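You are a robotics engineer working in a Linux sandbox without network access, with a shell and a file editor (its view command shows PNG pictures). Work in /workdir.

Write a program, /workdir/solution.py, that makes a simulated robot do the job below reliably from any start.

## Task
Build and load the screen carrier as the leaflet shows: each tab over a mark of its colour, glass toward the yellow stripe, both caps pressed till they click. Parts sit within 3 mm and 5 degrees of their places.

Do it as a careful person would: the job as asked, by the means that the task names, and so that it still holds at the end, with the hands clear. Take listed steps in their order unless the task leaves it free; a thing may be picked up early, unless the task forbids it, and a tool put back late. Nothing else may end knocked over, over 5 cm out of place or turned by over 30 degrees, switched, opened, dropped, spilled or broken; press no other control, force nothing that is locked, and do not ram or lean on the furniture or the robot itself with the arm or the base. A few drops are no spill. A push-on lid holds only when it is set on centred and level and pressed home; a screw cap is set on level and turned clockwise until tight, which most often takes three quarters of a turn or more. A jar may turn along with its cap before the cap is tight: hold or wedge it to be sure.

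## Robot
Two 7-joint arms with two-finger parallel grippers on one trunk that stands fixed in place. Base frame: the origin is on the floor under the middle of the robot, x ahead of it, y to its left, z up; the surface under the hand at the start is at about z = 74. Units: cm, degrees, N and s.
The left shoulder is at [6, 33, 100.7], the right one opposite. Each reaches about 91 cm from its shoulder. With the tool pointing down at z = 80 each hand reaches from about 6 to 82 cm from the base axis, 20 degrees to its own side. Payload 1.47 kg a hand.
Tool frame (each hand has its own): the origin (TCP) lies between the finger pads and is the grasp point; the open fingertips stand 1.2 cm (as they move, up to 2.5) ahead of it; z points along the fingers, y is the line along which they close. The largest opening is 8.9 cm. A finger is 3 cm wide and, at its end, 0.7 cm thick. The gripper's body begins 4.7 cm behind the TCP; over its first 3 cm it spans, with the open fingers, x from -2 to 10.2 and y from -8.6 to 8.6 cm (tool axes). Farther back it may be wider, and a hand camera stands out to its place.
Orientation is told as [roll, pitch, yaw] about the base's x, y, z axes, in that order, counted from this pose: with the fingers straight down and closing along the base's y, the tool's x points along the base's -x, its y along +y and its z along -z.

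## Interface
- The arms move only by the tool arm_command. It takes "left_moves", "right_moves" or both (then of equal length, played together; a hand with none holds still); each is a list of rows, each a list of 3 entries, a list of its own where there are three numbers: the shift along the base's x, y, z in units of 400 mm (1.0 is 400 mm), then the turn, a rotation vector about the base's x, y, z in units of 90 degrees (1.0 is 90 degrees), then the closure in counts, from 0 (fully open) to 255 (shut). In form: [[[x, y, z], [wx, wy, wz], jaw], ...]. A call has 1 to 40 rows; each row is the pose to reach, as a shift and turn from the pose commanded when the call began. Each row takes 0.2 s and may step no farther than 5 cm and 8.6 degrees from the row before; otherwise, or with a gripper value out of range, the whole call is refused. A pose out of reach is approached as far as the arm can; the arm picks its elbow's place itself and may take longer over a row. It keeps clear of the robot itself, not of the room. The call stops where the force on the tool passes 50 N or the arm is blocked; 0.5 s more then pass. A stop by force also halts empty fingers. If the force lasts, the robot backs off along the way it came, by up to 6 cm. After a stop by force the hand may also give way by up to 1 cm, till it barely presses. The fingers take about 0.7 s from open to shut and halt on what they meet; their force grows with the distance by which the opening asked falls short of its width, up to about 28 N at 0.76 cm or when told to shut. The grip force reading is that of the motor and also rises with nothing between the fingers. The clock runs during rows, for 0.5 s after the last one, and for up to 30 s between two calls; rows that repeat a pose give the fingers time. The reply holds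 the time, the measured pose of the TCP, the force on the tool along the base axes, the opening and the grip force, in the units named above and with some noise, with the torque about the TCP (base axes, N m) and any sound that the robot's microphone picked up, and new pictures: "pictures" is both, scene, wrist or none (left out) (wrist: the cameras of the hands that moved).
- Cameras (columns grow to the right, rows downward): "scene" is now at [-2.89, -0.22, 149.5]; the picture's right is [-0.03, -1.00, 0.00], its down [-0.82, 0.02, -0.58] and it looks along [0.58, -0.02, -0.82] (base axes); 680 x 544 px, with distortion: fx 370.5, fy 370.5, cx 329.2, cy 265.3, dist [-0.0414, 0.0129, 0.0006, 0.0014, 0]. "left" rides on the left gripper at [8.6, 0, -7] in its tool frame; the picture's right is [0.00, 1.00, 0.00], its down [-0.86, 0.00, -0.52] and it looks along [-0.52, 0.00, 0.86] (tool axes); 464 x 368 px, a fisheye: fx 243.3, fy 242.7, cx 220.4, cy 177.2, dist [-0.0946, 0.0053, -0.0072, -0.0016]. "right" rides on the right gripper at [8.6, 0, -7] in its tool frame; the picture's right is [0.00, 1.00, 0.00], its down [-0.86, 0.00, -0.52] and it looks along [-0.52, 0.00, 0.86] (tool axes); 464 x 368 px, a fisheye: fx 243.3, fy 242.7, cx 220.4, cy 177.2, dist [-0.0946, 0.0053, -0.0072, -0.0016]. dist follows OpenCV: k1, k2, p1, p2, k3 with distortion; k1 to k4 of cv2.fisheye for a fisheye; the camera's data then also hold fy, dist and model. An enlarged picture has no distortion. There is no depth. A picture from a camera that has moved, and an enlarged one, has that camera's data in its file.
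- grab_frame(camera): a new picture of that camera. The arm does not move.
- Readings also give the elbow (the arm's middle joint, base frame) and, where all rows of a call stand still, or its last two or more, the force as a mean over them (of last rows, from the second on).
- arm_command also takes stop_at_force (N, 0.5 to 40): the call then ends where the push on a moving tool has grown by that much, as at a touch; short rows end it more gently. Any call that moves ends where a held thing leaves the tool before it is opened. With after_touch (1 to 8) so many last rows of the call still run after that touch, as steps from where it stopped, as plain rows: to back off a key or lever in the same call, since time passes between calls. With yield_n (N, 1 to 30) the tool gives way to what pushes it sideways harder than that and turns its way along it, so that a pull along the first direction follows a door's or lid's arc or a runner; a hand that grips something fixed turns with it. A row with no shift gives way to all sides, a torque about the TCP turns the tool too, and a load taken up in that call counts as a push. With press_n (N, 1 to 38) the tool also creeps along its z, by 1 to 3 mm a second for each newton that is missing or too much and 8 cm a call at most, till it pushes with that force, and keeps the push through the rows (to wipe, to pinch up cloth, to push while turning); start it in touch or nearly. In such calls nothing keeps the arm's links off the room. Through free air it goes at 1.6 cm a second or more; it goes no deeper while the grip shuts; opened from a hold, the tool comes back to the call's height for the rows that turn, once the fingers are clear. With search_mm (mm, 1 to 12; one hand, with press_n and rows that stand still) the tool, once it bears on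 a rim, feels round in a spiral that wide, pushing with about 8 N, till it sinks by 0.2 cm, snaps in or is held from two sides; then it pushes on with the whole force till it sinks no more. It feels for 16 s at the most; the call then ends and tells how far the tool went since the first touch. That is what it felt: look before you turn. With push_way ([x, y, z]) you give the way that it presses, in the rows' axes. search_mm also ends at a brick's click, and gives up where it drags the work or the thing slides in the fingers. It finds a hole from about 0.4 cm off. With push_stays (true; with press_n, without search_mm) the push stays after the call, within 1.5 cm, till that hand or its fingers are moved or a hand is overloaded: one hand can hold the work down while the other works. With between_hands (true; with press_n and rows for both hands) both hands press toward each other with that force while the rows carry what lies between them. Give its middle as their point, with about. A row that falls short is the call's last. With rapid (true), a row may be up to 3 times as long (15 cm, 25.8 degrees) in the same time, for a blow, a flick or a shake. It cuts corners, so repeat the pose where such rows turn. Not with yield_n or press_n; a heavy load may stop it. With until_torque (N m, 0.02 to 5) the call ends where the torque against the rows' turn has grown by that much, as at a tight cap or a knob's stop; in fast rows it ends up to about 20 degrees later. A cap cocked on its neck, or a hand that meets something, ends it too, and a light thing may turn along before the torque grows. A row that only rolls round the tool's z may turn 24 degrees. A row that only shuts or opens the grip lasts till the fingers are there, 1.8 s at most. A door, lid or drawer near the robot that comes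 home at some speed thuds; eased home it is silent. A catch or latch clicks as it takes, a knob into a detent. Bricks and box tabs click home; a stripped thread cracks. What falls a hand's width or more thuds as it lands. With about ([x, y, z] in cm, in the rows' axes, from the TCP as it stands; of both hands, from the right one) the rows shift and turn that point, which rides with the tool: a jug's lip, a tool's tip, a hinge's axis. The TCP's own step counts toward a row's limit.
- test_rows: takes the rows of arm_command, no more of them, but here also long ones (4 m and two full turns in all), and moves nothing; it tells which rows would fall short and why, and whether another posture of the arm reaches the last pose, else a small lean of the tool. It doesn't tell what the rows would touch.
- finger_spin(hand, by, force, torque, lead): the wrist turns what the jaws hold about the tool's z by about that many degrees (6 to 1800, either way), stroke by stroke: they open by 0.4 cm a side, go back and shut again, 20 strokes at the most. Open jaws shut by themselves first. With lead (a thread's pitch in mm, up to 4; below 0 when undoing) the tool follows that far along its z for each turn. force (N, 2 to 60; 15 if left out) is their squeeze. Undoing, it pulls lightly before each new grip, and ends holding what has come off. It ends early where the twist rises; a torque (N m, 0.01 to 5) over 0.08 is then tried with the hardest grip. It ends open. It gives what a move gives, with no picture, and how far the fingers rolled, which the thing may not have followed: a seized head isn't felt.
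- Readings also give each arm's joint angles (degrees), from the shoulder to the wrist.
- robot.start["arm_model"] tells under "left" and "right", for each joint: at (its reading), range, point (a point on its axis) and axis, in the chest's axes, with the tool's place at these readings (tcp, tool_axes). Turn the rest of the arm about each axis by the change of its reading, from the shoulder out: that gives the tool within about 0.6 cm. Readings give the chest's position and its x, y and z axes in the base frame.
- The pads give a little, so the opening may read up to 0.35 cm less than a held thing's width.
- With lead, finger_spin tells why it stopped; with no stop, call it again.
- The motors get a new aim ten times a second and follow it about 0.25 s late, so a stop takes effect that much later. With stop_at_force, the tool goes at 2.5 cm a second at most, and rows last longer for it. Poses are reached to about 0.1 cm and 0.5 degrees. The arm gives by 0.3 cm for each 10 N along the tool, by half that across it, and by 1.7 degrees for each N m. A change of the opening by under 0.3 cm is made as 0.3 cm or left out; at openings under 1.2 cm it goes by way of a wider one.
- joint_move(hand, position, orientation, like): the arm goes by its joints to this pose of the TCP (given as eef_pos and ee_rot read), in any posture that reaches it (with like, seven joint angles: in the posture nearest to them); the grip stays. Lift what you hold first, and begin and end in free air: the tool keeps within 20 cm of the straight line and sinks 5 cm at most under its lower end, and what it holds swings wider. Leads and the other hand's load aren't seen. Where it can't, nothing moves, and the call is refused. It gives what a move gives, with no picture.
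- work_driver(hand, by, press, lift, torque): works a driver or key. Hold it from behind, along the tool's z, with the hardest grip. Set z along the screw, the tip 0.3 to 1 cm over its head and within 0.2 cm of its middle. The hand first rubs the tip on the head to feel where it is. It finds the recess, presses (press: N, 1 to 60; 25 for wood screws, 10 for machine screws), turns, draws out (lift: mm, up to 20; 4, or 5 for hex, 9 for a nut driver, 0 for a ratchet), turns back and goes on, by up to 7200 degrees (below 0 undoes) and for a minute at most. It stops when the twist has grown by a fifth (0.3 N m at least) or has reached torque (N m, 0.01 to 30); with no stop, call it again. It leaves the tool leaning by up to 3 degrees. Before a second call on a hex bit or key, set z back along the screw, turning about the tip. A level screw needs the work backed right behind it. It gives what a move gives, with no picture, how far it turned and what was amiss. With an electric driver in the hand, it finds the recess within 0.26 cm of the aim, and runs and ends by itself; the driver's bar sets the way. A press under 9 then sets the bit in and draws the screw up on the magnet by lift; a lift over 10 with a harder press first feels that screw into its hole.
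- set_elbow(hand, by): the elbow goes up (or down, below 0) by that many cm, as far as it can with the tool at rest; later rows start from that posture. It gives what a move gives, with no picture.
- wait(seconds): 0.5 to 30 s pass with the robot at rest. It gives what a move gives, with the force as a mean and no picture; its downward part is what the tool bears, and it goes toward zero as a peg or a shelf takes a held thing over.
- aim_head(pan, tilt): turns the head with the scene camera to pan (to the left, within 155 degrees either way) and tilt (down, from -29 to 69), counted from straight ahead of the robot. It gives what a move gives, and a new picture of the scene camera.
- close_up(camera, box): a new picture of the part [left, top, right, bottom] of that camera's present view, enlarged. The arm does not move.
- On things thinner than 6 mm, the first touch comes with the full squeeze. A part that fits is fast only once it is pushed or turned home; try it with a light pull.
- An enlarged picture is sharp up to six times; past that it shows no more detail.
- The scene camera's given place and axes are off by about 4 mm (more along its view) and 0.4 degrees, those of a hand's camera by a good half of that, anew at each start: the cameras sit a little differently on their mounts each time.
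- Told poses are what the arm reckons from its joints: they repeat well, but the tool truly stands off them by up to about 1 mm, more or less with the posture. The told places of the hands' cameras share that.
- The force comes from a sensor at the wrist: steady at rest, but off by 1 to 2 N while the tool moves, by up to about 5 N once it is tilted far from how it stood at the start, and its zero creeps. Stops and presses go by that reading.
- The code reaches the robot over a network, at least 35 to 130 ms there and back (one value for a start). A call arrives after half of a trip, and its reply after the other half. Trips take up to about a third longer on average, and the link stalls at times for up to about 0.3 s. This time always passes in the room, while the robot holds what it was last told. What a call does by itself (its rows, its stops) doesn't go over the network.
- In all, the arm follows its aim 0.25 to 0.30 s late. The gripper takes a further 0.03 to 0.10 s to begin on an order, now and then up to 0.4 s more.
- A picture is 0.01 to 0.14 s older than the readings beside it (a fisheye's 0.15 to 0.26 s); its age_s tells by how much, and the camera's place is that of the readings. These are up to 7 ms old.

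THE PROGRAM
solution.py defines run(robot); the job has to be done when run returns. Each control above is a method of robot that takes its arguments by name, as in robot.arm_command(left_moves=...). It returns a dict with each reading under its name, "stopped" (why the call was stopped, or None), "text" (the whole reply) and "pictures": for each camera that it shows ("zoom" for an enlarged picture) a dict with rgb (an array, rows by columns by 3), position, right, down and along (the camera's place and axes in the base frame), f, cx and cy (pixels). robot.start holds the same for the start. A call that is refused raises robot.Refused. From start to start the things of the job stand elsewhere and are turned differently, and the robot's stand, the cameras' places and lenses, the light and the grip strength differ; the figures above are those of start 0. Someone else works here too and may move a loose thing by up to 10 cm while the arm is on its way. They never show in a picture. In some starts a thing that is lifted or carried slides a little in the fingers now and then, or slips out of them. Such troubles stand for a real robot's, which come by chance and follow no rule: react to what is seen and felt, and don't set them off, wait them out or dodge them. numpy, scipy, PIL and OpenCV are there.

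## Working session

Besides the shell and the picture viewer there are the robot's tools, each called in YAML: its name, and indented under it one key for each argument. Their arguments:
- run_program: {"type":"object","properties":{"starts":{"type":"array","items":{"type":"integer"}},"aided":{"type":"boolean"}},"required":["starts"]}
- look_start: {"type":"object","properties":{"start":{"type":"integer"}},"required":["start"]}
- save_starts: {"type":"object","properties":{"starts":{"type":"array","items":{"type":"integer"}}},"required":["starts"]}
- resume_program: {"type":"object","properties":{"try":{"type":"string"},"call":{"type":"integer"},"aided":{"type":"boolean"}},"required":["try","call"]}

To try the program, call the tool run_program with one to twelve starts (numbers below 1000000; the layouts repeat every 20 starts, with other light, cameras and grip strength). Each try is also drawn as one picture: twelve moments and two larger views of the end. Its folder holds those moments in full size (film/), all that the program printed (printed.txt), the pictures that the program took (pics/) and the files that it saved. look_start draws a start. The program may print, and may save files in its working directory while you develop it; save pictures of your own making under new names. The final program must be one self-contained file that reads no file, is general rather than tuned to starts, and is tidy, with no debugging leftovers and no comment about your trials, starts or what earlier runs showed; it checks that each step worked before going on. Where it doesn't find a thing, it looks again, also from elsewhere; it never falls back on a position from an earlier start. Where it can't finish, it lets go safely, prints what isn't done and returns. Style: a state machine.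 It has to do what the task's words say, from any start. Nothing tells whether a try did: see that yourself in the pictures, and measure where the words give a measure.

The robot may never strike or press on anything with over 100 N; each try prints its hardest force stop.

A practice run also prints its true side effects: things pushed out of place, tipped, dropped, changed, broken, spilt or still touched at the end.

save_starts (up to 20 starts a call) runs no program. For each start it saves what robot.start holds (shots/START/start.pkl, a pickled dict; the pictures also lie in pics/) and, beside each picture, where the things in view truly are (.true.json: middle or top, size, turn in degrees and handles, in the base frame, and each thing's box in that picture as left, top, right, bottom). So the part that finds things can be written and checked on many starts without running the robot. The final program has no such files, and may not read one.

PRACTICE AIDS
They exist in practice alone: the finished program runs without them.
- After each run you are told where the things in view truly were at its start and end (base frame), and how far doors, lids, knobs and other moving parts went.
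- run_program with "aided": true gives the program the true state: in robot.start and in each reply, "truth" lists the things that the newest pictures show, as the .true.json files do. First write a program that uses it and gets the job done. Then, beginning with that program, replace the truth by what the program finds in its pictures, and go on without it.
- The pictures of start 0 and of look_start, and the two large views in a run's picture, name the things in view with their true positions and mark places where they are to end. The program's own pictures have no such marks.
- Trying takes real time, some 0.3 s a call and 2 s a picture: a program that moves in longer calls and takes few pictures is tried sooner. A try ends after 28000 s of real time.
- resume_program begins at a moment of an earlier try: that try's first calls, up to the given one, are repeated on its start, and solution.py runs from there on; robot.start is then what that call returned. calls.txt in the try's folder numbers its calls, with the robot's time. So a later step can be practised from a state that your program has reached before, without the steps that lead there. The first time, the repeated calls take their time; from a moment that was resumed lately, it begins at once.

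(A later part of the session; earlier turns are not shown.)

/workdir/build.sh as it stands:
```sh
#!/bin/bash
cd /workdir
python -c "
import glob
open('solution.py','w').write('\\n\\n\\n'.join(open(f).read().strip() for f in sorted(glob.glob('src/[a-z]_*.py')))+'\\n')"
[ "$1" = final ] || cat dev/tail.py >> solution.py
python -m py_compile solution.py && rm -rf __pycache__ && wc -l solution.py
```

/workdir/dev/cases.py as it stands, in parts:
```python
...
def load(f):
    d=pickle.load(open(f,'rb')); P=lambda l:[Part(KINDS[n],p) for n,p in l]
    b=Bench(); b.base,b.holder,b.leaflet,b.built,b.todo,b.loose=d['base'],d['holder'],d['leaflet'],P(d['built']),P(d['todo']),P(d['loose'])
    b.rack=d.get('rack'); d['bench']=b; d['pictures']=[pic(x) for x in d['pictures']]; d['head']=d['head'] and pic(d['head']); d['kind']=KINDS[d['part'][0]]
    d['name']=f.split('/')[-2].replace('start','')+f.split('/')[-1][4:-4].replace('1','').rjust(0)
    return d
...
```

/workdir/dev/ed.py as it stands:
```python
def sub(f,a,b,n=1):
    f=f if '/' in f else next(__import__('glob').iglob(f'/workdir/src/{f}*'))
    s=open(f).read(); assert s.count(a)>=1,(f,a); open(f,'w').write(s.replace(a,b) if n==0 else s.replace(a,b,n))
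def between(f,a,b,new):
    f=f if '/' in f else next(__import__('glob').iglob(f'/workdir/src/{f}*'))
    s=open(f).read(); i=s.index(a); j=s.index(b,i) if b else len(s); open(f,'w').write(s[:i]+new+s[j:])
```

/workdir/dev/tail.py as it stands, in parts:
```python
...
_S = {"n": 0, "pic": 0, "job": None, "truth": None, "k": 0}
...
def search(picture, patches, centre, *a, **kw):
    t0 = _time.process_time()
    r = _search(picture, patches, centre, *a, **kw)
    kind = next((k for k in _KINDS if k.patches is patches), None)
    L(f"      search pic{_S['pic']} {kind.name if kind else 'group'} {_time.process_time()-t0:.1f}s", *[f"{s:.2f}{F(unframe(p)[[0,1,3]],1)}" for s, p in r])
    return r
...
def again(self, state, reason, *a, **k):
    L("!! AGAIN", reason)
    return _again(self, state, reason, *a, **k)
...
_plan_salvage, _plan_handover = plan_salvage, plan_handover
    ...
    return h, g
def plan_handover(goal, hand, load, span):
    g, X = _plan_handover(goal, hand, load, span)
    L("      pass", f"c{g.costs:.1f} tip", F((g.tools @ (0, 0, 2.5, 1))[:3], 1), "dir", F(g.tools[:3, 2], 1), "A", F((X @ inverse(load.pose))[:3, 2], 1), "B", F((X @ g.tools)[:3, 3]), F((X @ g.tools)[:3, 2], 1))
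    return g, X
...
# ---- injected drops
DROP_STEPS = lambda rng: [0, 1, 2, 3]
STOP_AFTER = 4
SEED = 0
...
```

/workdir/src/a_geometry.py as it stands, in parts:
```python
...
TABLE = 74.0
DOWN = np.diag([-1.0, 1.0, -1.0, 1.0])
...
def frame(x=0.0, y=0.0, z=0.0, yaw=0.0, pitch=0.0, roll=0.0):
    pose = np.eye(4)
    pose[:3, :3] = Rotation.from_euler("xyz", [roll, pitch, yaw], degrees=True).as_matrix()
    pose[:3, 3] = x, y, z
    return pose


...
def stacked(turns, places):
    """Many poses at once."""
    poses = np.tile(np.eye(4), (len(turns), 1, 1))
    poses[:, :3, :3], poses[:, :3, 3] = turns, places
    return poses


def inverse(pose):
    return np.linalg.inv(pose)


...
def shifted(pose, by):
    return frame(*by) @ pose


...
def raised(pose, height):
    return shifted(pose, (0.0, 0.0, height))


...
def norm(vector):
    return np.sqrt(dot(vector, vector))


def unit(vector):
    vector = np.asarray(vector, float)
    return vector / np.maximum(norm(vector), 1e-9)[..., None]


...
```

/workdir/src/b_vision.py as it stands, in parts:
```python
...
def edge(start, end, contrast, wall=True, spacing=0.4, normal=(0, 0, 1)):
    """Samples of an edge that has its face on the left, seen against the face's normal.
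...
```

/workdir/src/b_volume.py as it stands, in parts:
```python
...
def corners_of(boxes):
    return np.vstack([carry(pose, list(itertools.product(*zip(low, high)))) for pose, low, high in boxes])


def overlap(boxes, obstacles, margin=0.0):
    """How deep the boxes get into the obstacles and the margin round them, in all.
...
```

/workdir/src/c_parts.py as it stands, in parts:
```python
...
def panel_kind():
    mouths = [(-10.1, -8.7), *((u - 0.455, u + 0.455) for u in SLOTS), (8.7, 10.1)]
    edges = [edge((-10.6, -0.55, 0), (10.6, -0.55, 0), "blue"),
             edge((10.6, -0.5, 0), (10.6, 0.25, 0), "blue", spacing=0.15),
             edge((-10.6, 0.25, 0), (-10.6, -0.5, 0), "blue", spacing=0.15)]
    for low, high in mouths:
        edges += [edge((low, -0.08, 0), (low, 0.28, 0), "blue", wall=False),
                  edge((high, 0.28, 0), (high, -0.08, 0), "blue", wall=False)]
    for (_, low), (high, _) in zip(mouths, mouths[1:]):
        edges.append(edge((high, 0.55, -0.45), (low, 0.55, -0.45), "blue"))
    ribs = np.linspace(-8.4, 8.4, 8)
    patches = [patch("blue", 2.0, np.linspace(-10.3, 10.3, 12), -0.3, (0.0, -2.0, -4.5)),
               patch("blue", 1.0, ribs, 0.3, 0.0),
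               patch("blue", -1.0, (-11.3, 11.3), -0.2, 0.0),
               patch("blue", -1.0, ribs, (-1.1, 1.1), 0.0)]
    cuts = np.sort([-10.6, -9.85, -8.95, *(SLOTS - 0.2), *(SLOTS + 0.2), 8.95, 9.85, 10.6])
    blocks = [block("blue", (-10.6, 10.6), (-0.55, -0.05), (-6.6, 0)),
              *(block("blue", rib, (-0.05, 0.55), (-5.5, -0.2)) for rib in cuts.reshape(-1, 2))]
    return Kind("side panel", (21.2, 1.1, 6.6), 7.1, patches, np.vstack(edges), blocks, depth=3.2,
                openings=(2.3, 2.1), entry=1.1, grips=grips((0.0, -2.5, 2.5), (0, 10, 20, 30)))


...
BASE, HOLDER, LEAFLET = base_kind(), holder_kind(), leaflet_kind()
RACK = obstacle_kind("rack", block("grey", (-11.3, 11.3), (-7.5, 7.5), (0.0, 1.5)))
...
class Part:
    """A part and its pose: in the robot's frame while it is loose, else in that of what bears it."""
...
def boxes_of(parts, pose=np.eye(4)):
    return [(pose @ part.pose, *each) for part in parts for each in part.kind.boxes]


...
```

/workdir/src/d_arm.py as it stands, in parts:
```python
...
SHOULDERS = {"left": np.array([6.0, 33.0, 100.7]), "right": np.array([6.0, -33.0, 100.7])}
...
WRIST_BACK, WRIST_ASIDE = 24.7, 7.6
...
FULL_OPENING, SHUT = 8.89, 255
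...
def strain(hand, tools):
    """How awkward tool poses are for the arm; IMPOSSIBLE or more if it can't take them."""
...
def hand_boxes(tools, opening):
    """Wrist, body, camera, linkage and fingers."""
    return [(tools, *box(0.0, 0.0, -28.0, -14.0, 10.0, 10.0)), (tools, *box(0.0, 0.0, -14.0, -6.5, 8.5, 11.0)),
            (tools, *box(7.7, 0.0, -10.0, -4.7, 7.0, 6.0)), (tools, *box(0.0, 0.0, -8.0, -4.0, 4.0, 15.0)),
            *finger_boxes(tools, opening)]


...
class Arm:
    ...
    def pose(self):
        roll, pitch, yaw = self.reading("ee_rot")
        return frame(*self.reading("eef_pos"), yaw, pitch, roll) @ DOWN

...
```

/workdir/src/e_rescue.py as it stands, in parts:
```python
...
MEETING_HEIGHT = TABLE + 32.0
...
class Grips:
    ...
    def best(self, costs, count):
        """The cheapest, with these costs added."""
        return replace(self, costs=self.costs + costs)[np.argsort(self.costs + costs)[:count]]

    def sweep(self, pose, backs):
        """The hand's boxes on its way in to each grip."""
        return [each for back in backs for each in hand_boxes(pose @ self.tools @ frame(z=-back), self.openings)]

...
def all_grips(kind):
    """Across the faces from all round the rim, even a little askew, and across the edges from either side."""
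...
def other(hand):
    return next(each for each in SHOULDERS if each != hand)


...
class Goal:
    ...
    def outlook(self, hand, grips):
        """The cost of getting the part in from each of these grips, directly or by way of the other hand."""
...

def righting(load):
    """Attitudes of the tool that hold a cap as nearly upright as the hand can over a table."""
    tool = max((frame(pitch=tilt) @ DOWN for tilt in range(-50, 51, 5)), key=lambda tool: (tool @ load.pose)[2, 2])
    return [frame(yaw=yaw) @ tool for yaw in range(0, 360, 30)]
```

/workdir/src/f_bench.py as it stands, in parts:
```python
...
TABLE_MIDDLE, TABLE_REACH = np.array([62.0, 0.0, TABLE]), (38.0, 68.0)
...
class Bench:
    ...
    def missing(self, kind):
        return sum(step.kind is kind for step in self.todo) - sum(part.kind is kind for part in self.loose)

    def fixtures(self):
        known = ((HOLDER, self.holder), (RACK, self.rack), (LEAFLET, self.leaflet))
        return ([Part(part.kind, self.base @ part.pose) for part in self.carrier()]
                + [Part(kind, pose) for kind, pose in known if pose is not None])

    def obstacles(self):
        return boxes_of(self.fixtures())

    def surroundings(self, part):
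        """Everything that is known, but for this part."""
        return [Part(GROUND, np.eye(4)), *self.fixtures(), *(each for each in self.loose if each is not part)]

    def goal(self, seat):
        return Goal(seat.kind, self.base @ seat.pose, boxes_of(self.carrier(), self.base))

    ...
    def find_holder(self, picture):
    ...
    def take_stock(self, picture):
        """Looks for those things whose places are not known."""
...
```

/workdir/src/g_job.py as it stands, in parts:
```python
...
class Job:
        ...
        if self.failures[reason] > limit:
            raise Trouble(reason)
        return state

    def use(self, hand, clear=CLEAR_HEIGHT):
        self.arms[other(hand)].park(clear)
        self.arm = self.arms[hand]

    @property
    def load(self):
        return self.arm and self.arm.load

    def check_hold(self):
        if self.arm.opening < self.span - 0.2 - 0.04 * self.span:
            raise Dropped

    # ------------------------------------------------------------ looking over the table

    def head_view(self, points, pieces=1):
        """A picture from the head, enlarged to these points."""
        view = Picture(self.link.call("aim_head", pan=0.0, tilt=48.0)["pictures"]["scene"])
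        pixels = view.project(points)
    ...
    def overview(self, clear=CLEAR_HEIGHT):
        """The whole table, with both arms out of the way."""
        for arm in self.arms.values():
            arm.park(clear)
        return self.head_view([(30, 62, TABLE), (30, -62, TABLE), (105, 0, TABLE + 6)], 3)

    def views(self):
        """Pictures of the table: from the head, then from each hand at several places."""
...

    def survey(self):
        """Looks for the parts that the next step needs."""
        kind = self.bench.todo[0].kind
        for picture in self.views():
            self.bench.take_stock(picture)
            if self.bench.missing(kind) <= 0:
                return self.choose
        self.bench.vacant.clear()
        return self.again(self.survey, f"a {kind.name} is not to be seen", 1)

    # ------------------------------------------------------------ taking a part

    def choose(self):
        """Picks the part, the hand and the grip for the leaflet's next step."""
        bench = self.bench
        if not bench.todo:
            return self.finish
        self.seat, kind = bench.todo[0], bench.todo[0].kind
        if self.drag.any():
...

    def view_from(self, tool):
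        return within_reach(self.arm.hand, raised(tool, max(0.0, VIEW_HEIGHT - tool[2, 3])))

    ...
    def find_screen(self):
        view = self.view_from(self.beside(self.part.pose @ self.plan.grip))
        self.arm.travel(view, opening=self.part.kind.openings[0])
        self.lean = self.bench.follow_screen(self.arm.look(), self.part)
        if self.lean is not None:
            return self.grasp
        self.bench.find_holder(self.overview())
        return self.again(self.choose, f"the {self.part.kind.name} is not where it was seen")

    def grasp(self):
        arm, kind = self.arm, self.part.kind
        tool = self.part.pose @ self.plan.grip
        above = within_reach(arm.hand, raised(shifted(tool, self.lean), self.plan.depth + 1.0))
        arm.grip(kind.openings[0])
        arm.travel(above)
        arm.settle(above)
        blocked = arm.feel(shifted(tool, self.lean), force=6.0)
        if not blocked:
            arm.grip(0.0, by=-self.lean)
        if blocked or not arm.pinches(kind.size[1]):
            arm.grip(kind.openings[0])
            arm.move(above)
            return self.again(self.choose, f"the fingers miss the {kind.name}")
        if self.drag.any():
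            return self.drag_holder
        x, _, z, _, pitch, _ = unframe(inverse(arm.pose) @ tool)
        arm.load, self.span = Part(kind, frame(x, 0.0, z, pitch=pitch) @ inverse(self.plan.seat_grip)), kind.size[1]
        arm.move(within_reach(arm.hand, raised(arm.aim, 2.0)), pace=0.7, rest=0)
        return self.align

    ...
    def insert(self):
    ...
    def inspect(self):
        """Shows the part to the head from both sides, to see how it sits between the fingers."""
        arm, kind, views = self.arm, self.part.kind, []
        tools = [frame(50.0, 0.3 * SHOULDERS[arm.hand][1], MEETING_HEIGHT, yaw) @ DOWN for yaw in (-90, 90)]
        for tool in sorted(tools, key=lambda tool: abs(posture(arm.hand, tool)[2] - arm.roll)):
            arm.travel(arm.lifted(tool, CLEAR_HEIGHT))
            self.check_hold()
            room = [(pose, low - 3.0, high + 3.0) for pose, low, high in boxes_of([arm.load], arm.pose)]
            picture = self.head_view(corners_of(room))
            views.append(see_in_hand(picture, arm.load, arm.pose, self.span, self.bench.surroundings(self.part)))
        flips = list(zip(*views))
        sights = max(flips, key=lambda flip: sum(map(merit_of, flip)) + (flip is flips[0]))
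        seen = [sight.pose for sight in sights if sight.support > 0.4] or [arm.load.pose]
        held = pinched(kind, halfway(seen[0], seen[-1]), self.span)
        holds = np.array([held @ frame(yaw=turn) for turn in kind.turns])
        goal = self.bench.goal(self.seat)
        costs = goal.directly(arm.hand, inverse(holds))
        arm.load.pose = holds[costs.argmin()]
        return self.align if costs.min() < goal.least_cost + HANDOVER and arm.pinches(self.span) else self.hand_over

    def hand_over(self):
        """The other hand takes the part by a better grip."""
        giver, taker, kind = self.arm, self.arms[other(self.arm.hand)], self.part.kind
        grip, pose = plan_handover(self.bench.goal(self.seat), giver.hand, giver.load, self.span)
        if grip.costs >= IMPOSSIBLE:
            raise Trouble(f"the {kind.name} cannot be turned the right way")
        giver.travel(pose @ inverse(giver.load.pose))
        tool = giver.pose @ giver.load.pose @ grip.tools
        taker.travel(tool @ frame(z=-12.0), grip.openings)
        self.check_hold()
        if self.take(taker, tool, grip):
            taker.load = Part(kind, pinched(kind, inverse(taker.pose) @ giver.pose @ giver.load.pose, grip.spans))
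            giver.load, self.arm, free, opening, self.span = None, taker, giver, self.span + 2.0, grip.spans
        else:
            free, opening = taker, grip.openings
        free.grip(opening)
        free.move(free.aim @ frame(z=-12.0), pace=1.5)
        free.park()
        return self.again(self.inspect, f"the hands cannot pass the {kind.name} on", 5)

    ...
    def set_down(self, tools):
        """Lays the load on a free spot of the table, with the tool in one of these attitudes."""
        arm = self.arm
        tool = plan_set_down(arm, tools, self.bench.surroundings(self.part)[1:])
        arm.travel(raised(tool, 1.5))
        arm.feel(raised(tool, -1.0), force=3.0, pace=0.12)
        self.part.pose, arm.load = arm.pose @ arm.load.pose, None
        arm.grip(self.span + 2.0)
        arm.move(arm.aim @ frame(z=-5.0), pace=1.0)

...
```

```bash
cd /workdir && grep -h "slide \[\| plan \|cameras" runs/040_start71/log.txt | cut -c1-170; for r in $(ls -d runs/*_start11 runs/*_start31 runs/*_start51); do echo $r; grep -h "slide \[\| plan " $r/log.txt | head -6 | cut -c1-60 | tr '\n' ';' | sed 's/  */ /g; s/\[-\?[0-9.]* [-0-9.]* [-0-9.]* [-0-9.]*[^;]*//g'; echo; done; sed -n 19,201p src/e_plan.py
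```

```text
      cameras [-0.12 -0.26 0.10 0.06 0.46 -0.09] [0.02 0.05 0.16 -0.03 -0.01 -0.38] [65.83 -4.34 74.00 15.57 0.00 0.00]
      slide [-5.98 0.46 -0.00] drag [-4.20 0.15 -0.00]
      plan right 0.0 [0.0 0.0 -1.0 0.0 0.0 0.0] [0.0 0.0 -1.0 0.0 0.0 0.0]
      plan left 0.0 [0.0 0.0 -0.7 0.0 0.0 0.0] [0.0 0.0 -0.7 0.0 0.0 0.0]
      plan left 130.1 [-2.5 0.0 -0.7 0.0 0.0 0.0] [-2.5 0.0 -0.7 0.0 0.0 0.0]
runs/011_start31

runs/020_start11
 slide [-5.98 0.47 -0.00] drag [-4.20 0.15 -0.00]; plan right 0.0 ; plan left 0.0 ;
runs/023_start51
 slide [-5.98 0.48 -0.00] drag [-4.20 0.15 -0.00]; plan right 0.0 ; plan left 0.0 ;
runs/028_start51
 slide [-5.98 0.48 -0.00] drag [-4.20 0.15 -0.00]; plan right 0.0 ; plan left 0.0 ; plan left 109.5 ; plan left 0.6 ; plan left 0.2 ;
runs/030_start51


def tab_clash(tools, screens):
    """For each tool pose, how far the fingers would get into the margin beside a screen's tab."""
    worst = np.zeros(tools.shape[:-2])
    for screen, depth in itertools.product(screens, (0.8, -0.7)):
        x, y, _ = np.moveaxis(carry(inverse(screen.pose), tools[..., :3, 3] + depth * tools[..., :3, 2]), -1, 0)
        worst = np.maximum(worst, (3.1 - np.abs(x - screen.kind.tab)) * (np.abs(y) < 3.6))
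    return worst


@dataclass
class Plan:
    cost: float
    hand: str
    grip: np.ndarray        # the tool in the frame of the part where it waits
    seat_grip: np.ndarray   # the tool in the frame of the part's seat
    depth: float


def plan_transfer(kind, source, target, obstacles=(), screens=()):
    """The easiest way to take a part from one pose to the other without changing the grip."""
    holds = np.array([grip_pose(offset, kind.depth, yaw, tilt) for offset, yaw, tilt in kind.grips])
    holds = np.array([frame(yaw=turn) for turn in kind.turns])[:, None] @ holds
    awkward = np.array([0.035 * tilt + 0.2 * abs(offset) + 0.3 * (offset * np.cos(np.radians(yaw)) > 0)
                        for offset, yaw, tilt in kind.grips])
    taking, setting = source @ holds, target @ holds
    crowded = crowding(taking, kind.openings[0], obstacles)
    screens = [*screens, Part(kind, source)] if kind.is_screen else []
    plans = []
    for hand in SHOULDERS:
        take = crowded + 10 * tab_clash(taking, screens) ** 2 + np.maximum(strain(hand, taking), strain(hand, raised(taking, 2.0)))
        put = 10 * tab_clash(setting, screens) ** 2 + np.maximum(
            strain(hand, setting), strain(hand, raised(setting, kind.entry + HOVER)))
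        if kind is BAR:
            put[1:] = np.inf    # the fingers must come down on the side that has no tall tabs
        across = SHOULDERS[hand][1] * (source - target)[1, 3] < 0
        costs = take.min(axis=0) + put.min(axis=0) + awkward + 0.4 * across
        best = costs.argmin()
        plans.append(Plan(costs[best], hand, holds[take[:, best].argmin(), best],
                          holds[put[:, best].argmin(), best], kind.depth))
    return min(plans, key=lambda plan: plan.cost)


def plan_kind(sources, targets, things=(), screens=()):
    """Shares parts of one kind out among their seats. Returns (part, seat, plan) for each."""
    obstacles = {source: boxes_of(thing for thing in things if thing is not source) for source in sources}
    plans = [[plan_transfer(source.kind, source.pose, target.pose, obstacles[source], screens) for source in sources]
             for target in targets]
    pairs = zip(*linear_sum_assignment([[plan.cost for plan in row] for row in plans]))
    return [(sources[j], targets[i], plans[i][j]) for i, j in pairs]


def cost_of_job(base, loose, steps):
    total = 0.0
    for kind in {part.kind for part in loose}:
        seats = [Part(kind, base @ step.pose) for step in steps if step.kind is kind]
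        total += sum(plan.cost for *_, plan in plan_kind([part for part in loose if part.kind is kind], seats))
    return total


def plan_view(hand, eye, place, now, obstacles):
    """The easiest tool pose that has the hand's camera near the eye and the place well in view."""
    out = bearing(place - SHOULDERS[hand])
    tools = np.array([frame(*(eye - back * direction(out)), out, -tilt, side) @ frame(yaw=roll) @ DOWN @ frame(*-CAMERA)
                      for back in (0, 4, 8, 12, 16) for tilt in (0, 15, 30) for side in (-15, 0, 15)
                      for roll in range(60, 301, 30)])
    x, y, z = ((inverse(tools) @ [*place, 1.0])[:, :3] - CAMERA).T
    askew = (np.degrees(np.arctan2(x, z)) + 17.0) ** 2 / 100 + np.degrees(np.arctan2(y, z)) ** 2 / 600
    moved = np.linalg.norm(tools[:, :3, :3] @ CAMERA + tools[:, :3, 3] - eye, axis=1)
    turned = Rotation.from_matrix(tools[:, :3, :3] @ now[:3, :3].T).magnitude()
    costs = strain(hand, tools) + askew + 0.25 * moved + 0.3 * turned + crowding(tools, FULL_OPENING, obstacles)
    return tools[costs.argmin()]


def plan_press(cap, hand, now):
    """The hand and its pose for pressing on the middle of a cap, with the shut fingers' ends or their edge."""
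    tools = np.array([frame(*cap[:3, 3], yaw, tilt) @ DOWN @ frame(1.2 * np.sign(tilt), 0.0, -FINGERTIP)
                      for yaw in range(0, 360, 15) for tilt in (0, 10, -10, 20, -20, 30, -30)])
    effort = 8 * (1 + tools[:, 2, 2]) + 0.2 * Rotation.from_matrix(tools[:, :3, :3] @ now[:3, :3].T).magnitude()
    costs = {each: strain(each, tools) + strain(each, raised(tools, 1.5)) + effort + (each != hand) for each in SHOULDERS}
    hand = min(costs, key=lambda each: costs[each].min())
    return hand, tools[costs[hand].argmin()]


def plan_slide(picture, base, loose, steps):
    """The shift of the base toward the robot that makes the job easiest; it may be none."""
    def cost(shift):
        return cost_of_job(shifted(base, shift + (0.7, 0.0, 0.0)), loose, steps)

    options = [(cost(np.zeros(3)), np.zeros(3))]
    for lean in (-20, -10, 0, 10, 20):
        way = -direction(heading(far_edge(base)) + lean)
        for length in range(room_to_slide(picture, base, way), 2, -2):
            effort = 3.0 + 0.25 * length + abs(lean) / 30
            if effort < min(total for total, _ in options):
                options.append((effort + cost(length * way), length * way))
    return min(options, key=lambda option: option[0])[1]


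def plan_hook(base, slide, obstacles):
    """The hand and its poses for drawing the base along by its far edge.

    The hand leans less as it comes nearer, and rolls about the line on which it touches.
    """
    edge, way = far_edge(base), unit(slide)
    along = -np.linalg.norm((edge - base)[:3, 3]) * (way @ edge[:3, 1]) / abs(way @ edge[:3, 0])
    touch = edge @ frame(0.7, np.clip(along, -5.0, 5.0), BASE_SIZE[2])
    lengths = np.linspace(0.0, np.linalg.norm(slide) + 1.0, int(np.linalg.norm(slide) / 1.5) + 2)
    tilts = np.array([np.linspace(first, last, len(lengths))
                      for first in range(10, 46, 5) for last in range(5, first + 1, 5)])
    hooks = np.array([[shifted(touch, way * length) @ frame(yaw=180.0, pitch=tilt) @ DOWN @ frame(1.5, 0.0, -0.6)
                       for length, tilt in zip(lengths, row)] for row in tilts])
    awkward = crowding(hooks, HOOK_OPENING, obstacles) + 0.03 * tilts
    costs = {hand: (strain(hand, hooks) + awkward).sum(axis=1) + 0.05 * np.ptp(tilts, axis=1) for hand in SHOULDERS}
    hand = min(costs, key=lambda hand: costs[hand].min())
    return hand, hooks[costs[hand].argmin()]


def plan_drag(holder, screens):
    """The shift of the holder that brings its farthest screen within reach; it may be none."""
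    def excess(lift):
        return max(min(posture(hand, raised(screen.pose @ grip_pose(0.0, screen.kind.depth, 0, 0), lift))[0]
                       for hand in SHOULDERS) for screen in screens) - STRETCH

    length = min(LONGEST_DRAG, excess(9.2) + 1.0) * (excess(2.0) > -0.8)
    return -np.sign(holder[0, 1]) * holder[:3, 1] * length


def plan_drag_grip(screens):
    """The nearest screen, and a deep grip on its middle."""
    screen = min(screens, key=lambda screen: screen.pose[0, 3])
    holds = [grip_pose(0.0, 3.5, yaw, 0) for yaw in (0, 180)]
    plans = [Plan(strain(hand, screen.pose @ hold), hand, hold, hold, 3.5) for hand in SHOULDERS for hold in holds]
    return screen, min(plans, key=lambda plan: plan.cost)


def far_edge(base):
    """The middle of the base's far edge, as a pose whose x points away from the robot."""
    turn = 90 * round(-heading(base) / 90)
    return base @ frame(yaw=turn) @ frame(BASE_SIZE[turn // 90 % 2] / 2)


def room_to_slide(picture, base, way):
    """How far the base can slide this way before it meets something or the table's edge."""
    length, width, _ = BASE_SIZE
    rim = carry(base, outline(rectangle(0, 0, 0, length + 0.6, width + 0.6), "any", spacing=1.0)[:, :3])
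    for step in range(1, 25):
        points = rim + step * way
        outside = np.any(np.abs(carry(inverse(base), points)[:, :2]) > BASE_SIZE[:2] / 2 + 1.2, axis=1)
        outside &= (points - base[:3, 3]) @ way > 0
        if np.sum(lookup(picture.tint("table"), picture.project(points)[None])[0, outside] < 0.3) > 1:
            return step - 1
    return 24


def slanted(seat, kind, spacing, steps):
    """Poses over a seat, each by a shift along the part and the lifts of two points at its foot."""
    height = kind.size[2]
    return [seat @ frame(shift, 0.0, (front + back) / 2 - height, pitch=np.degrees((back - front) / spacing))
            @ frame(z=height) for shift, front, back in steps]


def panel_way(seat):
    """A panel's front end goes into the groove first, and along it to its end."""
    return slanted(seat, PANEL, PANEL.size[0],
                   [(-0.4, 1.8, 2.6), (-0.4, 0.55, 1.45), (0.2, 0.55, 1.45), (0.2, 0.55, 0.55), (0, 0.4, 0.4), (0, 0, 0)])


def rail_way(seat, front, back):
    """A rail's way onto two panels whose tops stand off their places by so much along it.

    Its front notch takes one panel and pushes it over, till the other notch is above the second.
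    """
    return slanted(seat, RAIL, 2 * GROOVE,
                   [(front, 2.0, 3.0), (front, 0.75, 1.75), (back, 0.75, 1.75), (back, 0.75, 0.75), (0, 0.7, 0.7), (0, 0, 0)])


def screen_way(seat, kind):
    """A screen's front corner goes into its slot first and up to the wall, which leaves all the play to the other."""
    return slanted(seat, kind, kind.size[0],
                   [(-0.2, 6.2, 7.2), (-0.2, 4.5, 5.5), (0.3, 4.5, 5.5), (0.3, 4.5, 4.5), (0, 4.0, 4.0), (0, 0, 0)])

grep: runs/011_start31/log.txt: No such file or directory
```

```bash
cd /workdir && grep -n "^def overlap" -A26 src/b_volume.py src/a_geometry.py | cut -d- -f3- | head -40; python - <<'E'
import sys; sys.path.insert(0,'dev')
from ed import *
sub('c_parts','grips((0.0, -2.5, 2.5), (0, 10, 20, 30))','grips((0.0, -2.5, 2.5, -4.5, 4.5), (0, 10, 20, 30))')
between('e_rescue','def plan_handover','def righting','''def plan_handover(goal, hand, load, span, ahead):
    """The grip by which the other hand takes the part over, and the part's pose in the air, about so far ahead."""
    giver, taker = inverse(load.pose), other(hand)
    giving = hand_boxes(giver, min(FULL_OPENING, span + 2.0))
    grips = all_grips(goal.kind)
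    grips = grips[(np.abs(grips.tools[:, 1, 1]) > 0.99) & (grips.costs < 2.0)]
    grips.openings = grips.spans + 2.0
    grips = grips.best(5 * overlap(grips.sweep(np.eye(4), (0.0, 4.0, 9.0)), giving, 1.5), 400)
    grips = grips.best(goal.outlook(taker, grips), 10)
    turns = Rotation.random(2500, random_state=0).as_matrix()
    poses = np.concatenate([stacked(turns, (ahead + x, 0.0, MEETING_HEIGHT)) for x in (-5.0, 2.0)])

    def awkward(hand, tools):
        side = np.sign(SHOULDERS[hand][1])
        crossing = np.maximum(0.0, 10.0 - side * (tools @ (0.0, 0.0, -WRIST_BACK, 1.0))[:, 1])
        return (strain(hand, tools) + strain(hand, tools @ frame(z=-12.0)) + crossing
                + 6 * (1 - tools[:, :3, 2] @ unit((0.2, -side, -0.9))) ** 2)

    costs = np.array([cost + awkward(taker, poses @ tool) for tool, cost in zip(grips.tools, grips.costs)])
    costs += awkward(hand, poses @ giver)
    picks = np.unravel_index(np.argsort(costs, axis=None)[:400], costs.shape)
    grips, poses, costs = grips[picks[0]], poses[picks[1]], costs[picks]
    for aside in np.sign(SHOULDERS[taker][1]) * np.array([0.0, 8.0, 16.0, 24.0]):
        coming = inverse(poses) @ frame(y=aside) @ poses @ grips.tools @ frame(z=-12.0)
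        costs += overlap(hand_boxes(coming, grips.openings), giving + boxes_of([Part(goal.kind, np.eye(4))]), 4.0)
    return replace(grips[costs.argmin()], costs=costs.min()), poses[costs.argmin()]


def plan_set_down(arm, tools, things, ahead):
    """The easiest of the tool's attitudes and a free spot for it, with the load just over the table."""
    spots = [(ahead + x, y, 0.0) for x in np.arange(-3.0, 13.0, 3.0) for y in np.arange(-48.0, 49.0, 3.0)]
    tools = [raised(tool, TABLE + 0.3 - corners_of(boxes_of([arm.load], tool))[:, 2].min()) for tool in tools]
    tools = np.array([shifted(tool, spot - tool[:3, 3] * (1, 1, 0)) for tool in tools for spot in spots])
    obstacles = boxes_of(things)
    clash = overlap(boxes_of([arm.load], tools), obstacles, 5.0) + overlap(hand_boxes(tools, 4.0), obstacles, 2.5)
    return tools[np.argmin(strain(arm.hand, tools) + clash + 0.05 * norm((tools - arm.pose)[:, :3, 3]))]


''')
sub('f_bench','''    def obstacles(self):''','''    @property
    def ahead(self):
        """How far from the robot the row of things stands, which is well inside the table's edge."""
        return np.median([part.pose[0, 3] for part in self.fixtures() if part.kind in (BASE, HOLDER, RACK)])

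    def obstacles(self):''')
sub('g_job','''plan_set_down(arm, tools, self.bench.surroundings(self.part)[1:])''','''plan_set_down(arm, tools, self.bench.surroundings(self.part)[1:], self.bench.ahead)''')
sub('g_job','''giver.hand, giver.load, self.span)''','''giver.hand, giver.load, self.span, self.meeting)''')
sub('g_job','''frame(50.0, 0.3 * SHOULDERS''','''frame(self.meeting, 0.3 * SHOULDERS''')
sub('g_job','''    def check_hold(self):''','''    @property
    def meeting(self):
        """How far ahead a part is held up in the air: within easy reach, yet over the table."""
        return np.clip(self.bench.ahead, 48.0, 61.0)

    def check_hold(self):''')
T='/workdir/dev/tail.py'
sub(T,'''def plan_handover(goal, hand, load, span):
    g, X = _plan_handover(goal, hand, load, span)''','''def plan_handover(goal, hand, load, span, *a):
    g, X = _plan_handover(goal, hand, load, span, *a)
    _pickle.dump((goal.kind.name, goal.pose, goal.obstacles, hand, load.pose, span, a), open(f"pass{_S['n']}.pkl", "wb"))''')
E
./build.sh; cat > dev/t_pass.py <<'E'
# hand-over plans for every "in hand ... -> hand_over" in these runs
import sys,re,time; sys.path.insert(0,'/workdir/dev')
from cases import *
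F=lambda v,n=1:'['+' '.join(f'{x:.{n}f}' for x in np.ravel(v))+']'
for r in sorted(x for p in sys.argv[1].split(',') for x in glob.glob(f'/workdir/runs/{p}*')):
    for l in open(r+'/log.txt'):
        if m:=re.search(r'locate case(\d+) sup',l): case=m[1]
        if m:=re.match(r'\s+#\d+ t\d+ ([lr]) ',l): hand={'l':'left','r':'right'}[m[1]]; o=float(re.search(r' o ([\d.]+)',l)[1])
        if m:=re.search(r'in hand \[(.*?)\].*hand_over',l):
            d=load(f'{r}/case{case}.pkl'); b=d['bench']; kind=d['kind']; goal=b.goal(Part(kind,d['seat'][1]))
            tool=frame(*map(float,m[1].split()))@DOWN; span=min(kind.size[1:],key=lambda s:abs(s-o))
            t0=time.time(); g,X=plan_handover(goal,hand,Part(kind,inverse(tool)),span,np.clip(b.ahead,48,61))
            A,B=X@tool,X@g.tools
            print(r[-11:],kind.name[:6],hand[0],f'c{g.costs:.1f} tip',F((g.tools@(0,0,2.5,1))[:3]),'A',F(A[:3,3],0),F(A[:3,2]),'B',F(B[:3,3],0),F(B[:3,2]),f'{time.time()-t0:.1f}s')
E
export OMP_NUM_THREADS=1 OPENBLAS_NUM_THREADS=1; python dev/t_pass.py 040,031 2>&1 | tail -40
```

```text
src/b_volume.py:53:def overlap(boxes, obstacles, margin=0.0):
    """How deep the boxes get into the obstacles and the margin round them, in all.

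    Each is a pose with two corners. The boxes may have many poses each, and there is a sum for each of them.
    """
    total = np.zeros(boxes[0][0].shape[:-2])
    for (poses, low, high), (pose, other_low, other_high) in itertools.product(boxes, obstacles):
        local, half, other_half = inverse(pose) @ poses, (high - low) / 2, (other_high - other_low) / 2
        offset = carry(local, [low + half]).reshape(*total.shape, 3) - other_low - other_half
        near = np.all(np.abs(offset) < other_half + np.abs(local[..., :3, :3]) @ half + margin, axis=-1)
        if near.any():
            turns = local[near][:, :3, :3]
            own = np.swapaxes(turns, 1, 2)
            crossed = [unit(np.cross(own, axis) + 1e-6) for axis in np.eye(3)]
            axes = np.concatenate([own, np.broadcast_to(np.eye(3), own.shape), *crossed], axis=1)
            gaps = np.abs(dot(axes, offset[near][:, None])) - np.abs(axes @ turns) @ half - np.abs(axes) @ other_half
            total[near] += np.maximum(0.0, margin - gaps.max(axis=1))
    return total


class Clues:
    """What a picture shows beyond the known blocks: for each colour, from -1 (not here) to 1 (here, and new)."""

    def __init__(self, picture, known):
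        self.picture, self.eye = picture, picture.pose[:3, 3]
        size = picture.rgb.shape[1::-1]
        step = picture.focal[0] / 100
2672 solution.py
031_start61 red sc l c5.0 tip [-1.7 0.0 -1.3] A [63 3 105] [0.6 -0.8 -0.3] B [57 -1 106] [0.2 0.5 -0.8] 0.4s
031_start61 green  r c0.0 tip [0.0 0.0 -1.7] A [52 -11 108] [0.1 0.7 -0.7] B [51 1 107] [0.1 -0.7 -0.7] 0.4s
031_start65 purple r c0.9 tip [0.0 0.0 -1.3] A [49 -4 104] [0.2 0.6 -0.8] B [53 1 107] [0.2 -0.8 -0.6] 0.4s
031_start67 red sc r c0.5 tip [0.0 0.0 -1.7] A [58 -8 107] [0.7 0.7 -0.2] B [56 0 107] [0.3 -0.5 -0.8] 0.3s
031_start67 red sc r c0.2 tip [0.0 0.0 -1.7] A [58 -8 107] [0.6 0.8 -0.3] B [56 0 107] [0.3 -0.5 -0.8] 0.3s
031_start67 purple r c0.9 tip [0.0 0.0 -1.3] A [57 -3 102] [0.1 0.8 -0.6] B [63 1 107] [0.2 -0.6 -0.7] 0.2s
031_start67 green  l c0.3 tip [0.0 0.0 -1.7] A [57 8 111] [0.1 -0.4 -0.9] B [56 -0 107] [0.3 0.4 -0.9] 0.3s
040_start68 side p r c6.0 tip [7.4 0.0 -3.3] A [63 -8 102] [0.2 0.6 -0.8] B [63 10 109] [0.1 -0.8 -0.6] 0.4s
040_start69 side p r c0.0 tip [0.0 0.0 -3.2] A [52 -9 115] [0.2 0.9 -0.4] B [54 -1 106] [0.0 -0.8 -0.5] 0.2s
040_start69 side p l c2.3 tip [0.0 0.0 -1.3] A [54 5 106] [0.0 -1.0 -0.1] B [54 -1 106] [-0.0 1.0 0.0] 0.2s
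040_start69 side p l c0.6 tip [2.5 0.0 -3.2] A [67 3 110] [0.5 -0.5 -0.7] B [59 1 104] [0.3 0.9 -0.4] 0.2s
040_start69 cross  r c1.2 tip [-2.1 0.0 -1.3] A [57 -3 106] [0.1 0.7 -0.7] B [63 1 107] [0.2 -0.7 -0.7] 0.5s
040_start69 cross  r c0.0 tip [0.0 0.0 -2.2] A [59 -6 111] [0.4 0.6 -0.7] B [54 0 106] [0.0 -0.8 -0.6] 0.4s
040_start70 side p l c0.5 tip [-2.5 0.0 -3.2] A [51 3 103] [0.1 -0.8 -0.6] B [59 0 106] [0.2 0.6 -0.8] 0.2s
040_start70 side p l c0.1 tip [0.0 0.0 -3.2] A [64 2 110] [0.5 -0.5 -0.7] B [56 1 106] [0.3 0.9 -0.4] 0.2s
040_start70 cross  l c1.3 tip [2.1 0.0 -1.3] A [59 1 103] [0.4 -0.8 -0.4] B [65 -0 108] [0.2 0.5 -0.8] 0.3s
040_start72 side p l c1.3 tip [0.0 0.0 -2.7] A [52 6 105] [-0.4 -0.8 -0.4] B [57 -0 106] [-0.2 0.6 -0.8] 0.2s
040_start72 cross  l c2.0 tip [1.0 0.0 -1.5] A [62 5 106] [0.1 -0.4 -0.9] B [64 -2 107] [0.4 0.9 -0.3] 0.4s
040_start73 side p l c0.7 tip [2.5 0.0 -3.2] A [44 1 101] [0.4 -0.8 -0.4] B [52 1 106] [0.2 0.5 -0.8] 0.2s
040_start73 side p l c0.1 tip [0.0 0.0 -3.2] A [58 3 111] [0.5 -0.5 -0.7] B [50 1 106] [0.3 0.9 -0.4] 0.2s
040_start73 cross  l c0.0 tip [0.0 0.0 -2.2] A [48 10 111] [0.2 -0.8 -0.6] B [50 -0 106] [0.1 0.6 -0.8] 0.4s
```

```bash
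cd /workdir && awk '/^STATE 3/{on=1} on' runs/040_start70/log.txt | awk '/^align/{on=1} on' | sed 's/ M \[[^]]*\]//; s/-0\.00/0/g; s/0\.00/0/g; s/J\[[^]]*\]//' | grep -v "aim_head\|held truth" | cut -c1-150 | head -36
```

```text
align cross rail step 3
INJECT drop at row 13 of 19
    #211 t549 l n15 [52.82 4.96 90.34] [0.3 -0.2 -97.6] F [-0.2 -0.1 0.4] o 1.81     
recover cross rail step 3
    #212 t552 l n13 [58.84 1.91 98.23] [7.3 -13.0 -153.1] F [-0.5 0.0 -0.1] o 8.88     
    #214 t555 l n10 [46.23 10.22 96.26] [14.8 -0.3 -122.0] F [-0.3 0.1 0.0] o 8.88     
    #216 t560 l n22 [46.85 5.10 97.11] [-4.8 11.2 71.8] F [-0.1 -0.3 0.0] o 8.88     
    #217 t562 l n9 [47.02 3.68 97.39] [-13.1 -7.4 28.9] F [-0.3 0.0 0.1] o 8.88     
    #219 t566 l n12 [57.18 -0.79 98.17] [-7.8 -13.0 88.9] F [-0.1 -0.2 0.2] o 8.88     
      locate case4 sup 0.79 of 532 at [57.4 2.4 79.0 68.9 -17.6 102.9] truth [-0.03 -0.02 -0.06] tilt 99 own 102
!! AGAIN the cross rail cannot be taken up again
salvage cross rail step 3
      grip left c7.3 span 3.5 ov 0.0 tip [-4.2 -1.4 -1.8] dir [0.0 -1.0 -0.0] at [54.21 -1.20 79.15] [0.1 0.3 -1.0]
    #221 t588 l n9 [53.66 -2.62 83.97] [-0.1 -17.8 68.8] F [-0.1 0.1 0.0] o 4.87     
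    #222 t591 l n14 [54.24 -1.11 78.93] [-0.1 -17.8 68.8] F [-0.2 -0.2 0.0] o 4.87   {'stop_at_force': 3.5}  
    #223 t593 l n2 [54.21 -1.16 79.08] [-0.1 -17.8 68.8] F [-0.3 -0.1 -0.3] o 3.49     
      shove ways [0 2 4] [0 1 2] [3 3 8] [1 1 1]
    #224 t596 l n11 [54.17 1.05 83.57] [0.0 -17.8 68.8] F [0.2 0.0 -0.5] o 3.49   {'stop_at_force': 7.0}  
    #225 t598 l n8 [54.15 1.06 87.10] [-0.1 -17.8 68.8] F [-0.5 -0.3 -0.5] o 3.49   {'stop_at_force': 7.0}  
inspect cross rail step 3
    #226 t601 l n11 [49.93 9.88 106.06] [-0.2 -0.1 89.7] F [-0.1 -0.4 -0.6] o 3.49     
      hand11 0.27/97 0.27/97 0.23/106 0.23/106 moved [-0.0 0.5 0.0 -2.6 -0.1 0.0] truth [0.04 -0.71 -0.02] 0.4
    #229 t608 l n22 [50.01 9.86 105.97] [-0.1 0.1 -105.5] F [-0.2 0.0 -0.7] o 3.49     
    #230 t610 l n5 [50.01 9.93 106.01] [-0.1 0.0 -90.0] F [-0.3 -0.2 -0.6] o 3.49     
      hand12 0.38/110 0.38/110 0.26/112 0.26/112 moved [-0.1 -0.2 0.0 0.1 -0.1 0.4] truth [0.08 0.07 -0.08] 0.1
      in hand [-4.2 1.1 -1.8 0.2 0.0 -90.0] truth [0 -0.13 -0.04] 0.0 -> hand_over
hand_over cross rail step 3
      pass c0.9 tip [1.0 0.0 -1.9] dir [-0.2 0.0 -1.0] A [0.5 -0.3 -0.8] B [45.28 -0.21 106.80] [-0.2 0.9 -0.4]
    #233 t618 l n22 [43.59 4.47 105.06] [-13.6 16.4 105.3] F [-0.1 -0.2 -0.6] o 3.49     
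    #234 t621 l n16 [39.68 1.16 104.50] [-24.5 -24.9 12.3] F [-0.3 -0.5 -0.8] o 3.49     
    #235 t627 r n21 [47.34 -10.76 112.12] [62.0 -20.4 21.9] F [-0.4 -0.6 0.3] o 2.79     
    #236 t634 r n31 [45.23 -0.16 106.73] [62.0 -20.4 21.9] F [0.1 -0.5 0.8] o 2.79   {'stop_at_force': 3.5}  
    #237 t635 r n2 [45.20 -0.21 106.83] [62.8 -20.5 21.9] F [-0.5 -0.8 0.7] o 0.88     
    #238 t636 l n2 [39.68 1.12 104.48] [-24.2 -25.4 12.0] F [0.0 -0.4 0.3] o 5.52     
    #239 t639 l n10 [34.11 5.00 114.38] [-24.2 -25.4 12.0] F [0.0 -0.7 -0.1] o 5.52     
    #240 t644 l n23 [35.59 45.90 104.70] [-23.7 1.8 179.9] F [0.1 0.0 -0.1] o 5.52     
```

```bash
cd /workdir && awk '/^STATE 3/{on=1} on' runs/040_start70/log.txt | awk '/#244 /{on=1} on' | sed 's/ M \[[^]]*\]//; s/-0\.00/0/g; s/0\.00/0/g; s/J\[[^]]*\]//' | grep -v "aim_head\|held truth" | cut -c1-150 | grep -v " o 8.88 *$" | head -34
```

```text
(no output)
```

```bash
cd /workdir && awk '/#240 t644/{on=1} on' runs/040_start70/log.txt | sed 's/ M \[[^]]*\]//; s/-0\.00/0/g; s/0\.00/0/g; s/J\[[^]]*\]//' | grep -v "aim_head\|held truth" | cut -c1-150 | grep -v " o 8.88 *$" | sed -n 5,34p
```

```text
    #242 t650 r n15 [49.99 -9.93 105.99] [0.3 -0.1 90.0] F [-0.2 -0.7 0.4] o 0.8     
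      hand13 0.56/110 0.56/110 0.49/120 0.49/120 moved [-0.2 -0.0 -0.2 0.0 -1.0 -0.3] truth [0.02 0 0.04] 0.1
    #245 t658 r n22 [49.97 -9.95 106.01] [0.2 -0.3 -106.0] F [-0.1 -0.6 0.5] o 0.8     
    #246 t659 r n5 [49.97 -9.94 105.95] [0.2 -0.3 -90.3] F [0.0 -0.7 0.7] o 0.8     
      hand14 0.42/120 0.42/120 0.43/121 0.43/121 moved [-0.1 -0.0 -0.3 0.1 -0.2 0.3] truth [0.03 0 0.18] 0.4
      in hand [1.6 -0.0 0.7 -0.0 10.7 -0.0] truth [0.04 0.01 0.13] 0.4 -> align
align cross rail step 3
    #249 t666 r n22 [49.36 1.59 91.45] [1.3 9.9 105.1] F [-0.5 -0.4 0.3] o 0.8     
    #250 t668 r n5 [49.33 2.16 86.18] [0.2 10.7 97.4] F [-0.1 -1.1 0.6] o 0.8     
      load moved [0 0.07 -0.23 -0.17 1.84 0] truth [0.10 -0.06 0.37] -0.2 tilt 1
      fit33 pic251 group sup 0.95 of 310 moved [-0.09 0.08 0 0.01 0 0] at [58.76 1.93 74.00 7.35] 
insert cross rail step 3
    #252 t669 r n2 [49.28 2.15 86.44] [0.0 8.7 97.4] F [0.2 -0.5 0.6] o 0.8     
    #253 t670 r n1 [49.28 2.31 86.42] [0.0 8.7 97.5] F [-0.3 -0.6 0.7] o 0.8     
    #254 t672 r n8 [49.31 2.41 84.42] [-0.1 9.8 97.3] F [-2.7 -1.3 8.5] o 0.8   {'stop_at_force': 10.0}  
      short ok
release cross rail step 3
    #255 t674 r n2 [49.28 2.45 84.33] [0.2 8.8 97.4] F [-0.2 -0.9 0.6] o 1.72     
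    #256 t675 r n4 [49.26 2.47 87.59] [0.2 8.7 97.3] F [-0.2 -0.6 0.7] o 1.72     
check cross rail step 3
    #257 t677 r n7 [42.94 4.58 90.13] [0.2 8.8 97.3] F [-0.2 -0.5 0.9] o 1.72     
      fit34 pic258 group sup 0.94 of 270 moved [-0.02 0.08 0 -0.07 0 0] at [58.73 2.01 74.00 7.28] 
      fit35 pic258 cross rail sup 0.96 of 47 moved [0.01 -0.10 0.44 0.54 2.81 0] at [49.50 0.84 83.74 97.82] truth [0.18 -0.02 0.17] -0.8 tilt 5
recover cross rail step 3
    #259 t683 r n27 [35.94 -56.93 101.98] [0.0 0.1 139.6] F [-0.2 -0.8 0.8] o 1.72     
      locate case5 sup 0.78 of 500 at [49.5 1.1 84.0 97.2 4.6 0.2] truth [0 0.04 -0.08] tilt 5 own 5
!! AGAIN the cross rail cannot be taken up again
salvage cross rail step 3
      grip left c0.0 span 0.8 ov 0.0 tip [0.0 0.0 -2.2] dir [0.0 0.0 -1.0] at [49.53 1.09 84.27] [0.0 -0.1 -1.0]
    #269 t724 l n8 [49.51 1.50 89.26] [0.1 4.4 97.3] F [0.0 -0.2 -0.2] o 2.08     
```

```bash
cd /workdir && python - <<'E'
import sys; sys.path.insert(0,'dev')
from ed import *
between('g_job','    def survey','    # ------------------------------------------------------------ taking a part','''    def survey(self):
        """Looks for the parts that the next step needs. One that is nowhere to be seen may have fallen over."""
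        bench, kind = self.bench, self.seat.kind
        for picture in self.views():
            bench.take_stock(picture)
            if bench.missing(kind) <= 0:
                return self.choose
        self.part = next((part for part in bench.vacant if part.kind is kind), Part(kind, frame(*TABLE_MIDDLE)))
        bench.loose.append(self.part)
        bench.vacant.clear()
        return self.again(self.recover, f"a {kind.name} is not to be seen")

''')
sub('g_job','''    def view_from(self, tool):''','''    def afresh(self, reason):
        """Goes for a part again. If that has not helped twice, it may no longer stand as it should."""
        if self.failures[reason] >= 2 and not self.drag.any():
            return self.again(self.recover, reason, 6)
        if self.part.kind.is_screen:
            self.bench.find_holder(self.overview())
        return self.again(self.choose, reason, 6)

    def view_from(self, tool):''')
sub('g_job','''        if self.lean is not None:
            return self.grasp
        self.bench.find_holder(self.overview())
        return self.again(self.choose, f"the {self.part.kind.name} is not where it was seen")
''','''        return self.afresh(f"the {self.part.kind.name} is not where it was seen") if self.lean is None else self.grasp
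''')
sub('g_job','''self.again(self.choose, f"the fingers miss the {kind.name}")''','''self.afresh(f"the fingers miss the {kind.name}")''')
T='/workdir/dev/tail.py'
sub(T,'''DROP_STEPS = lambda rng: [0, 1, 2, 3]
STOP_AFTER = 4''','''DROP_STEPS = lambda rng: [11, 12 + int(rng.integers(2))]
STOP_AFTER = 99''')
E
./build.sh
```

```text
2679 solution.py
```

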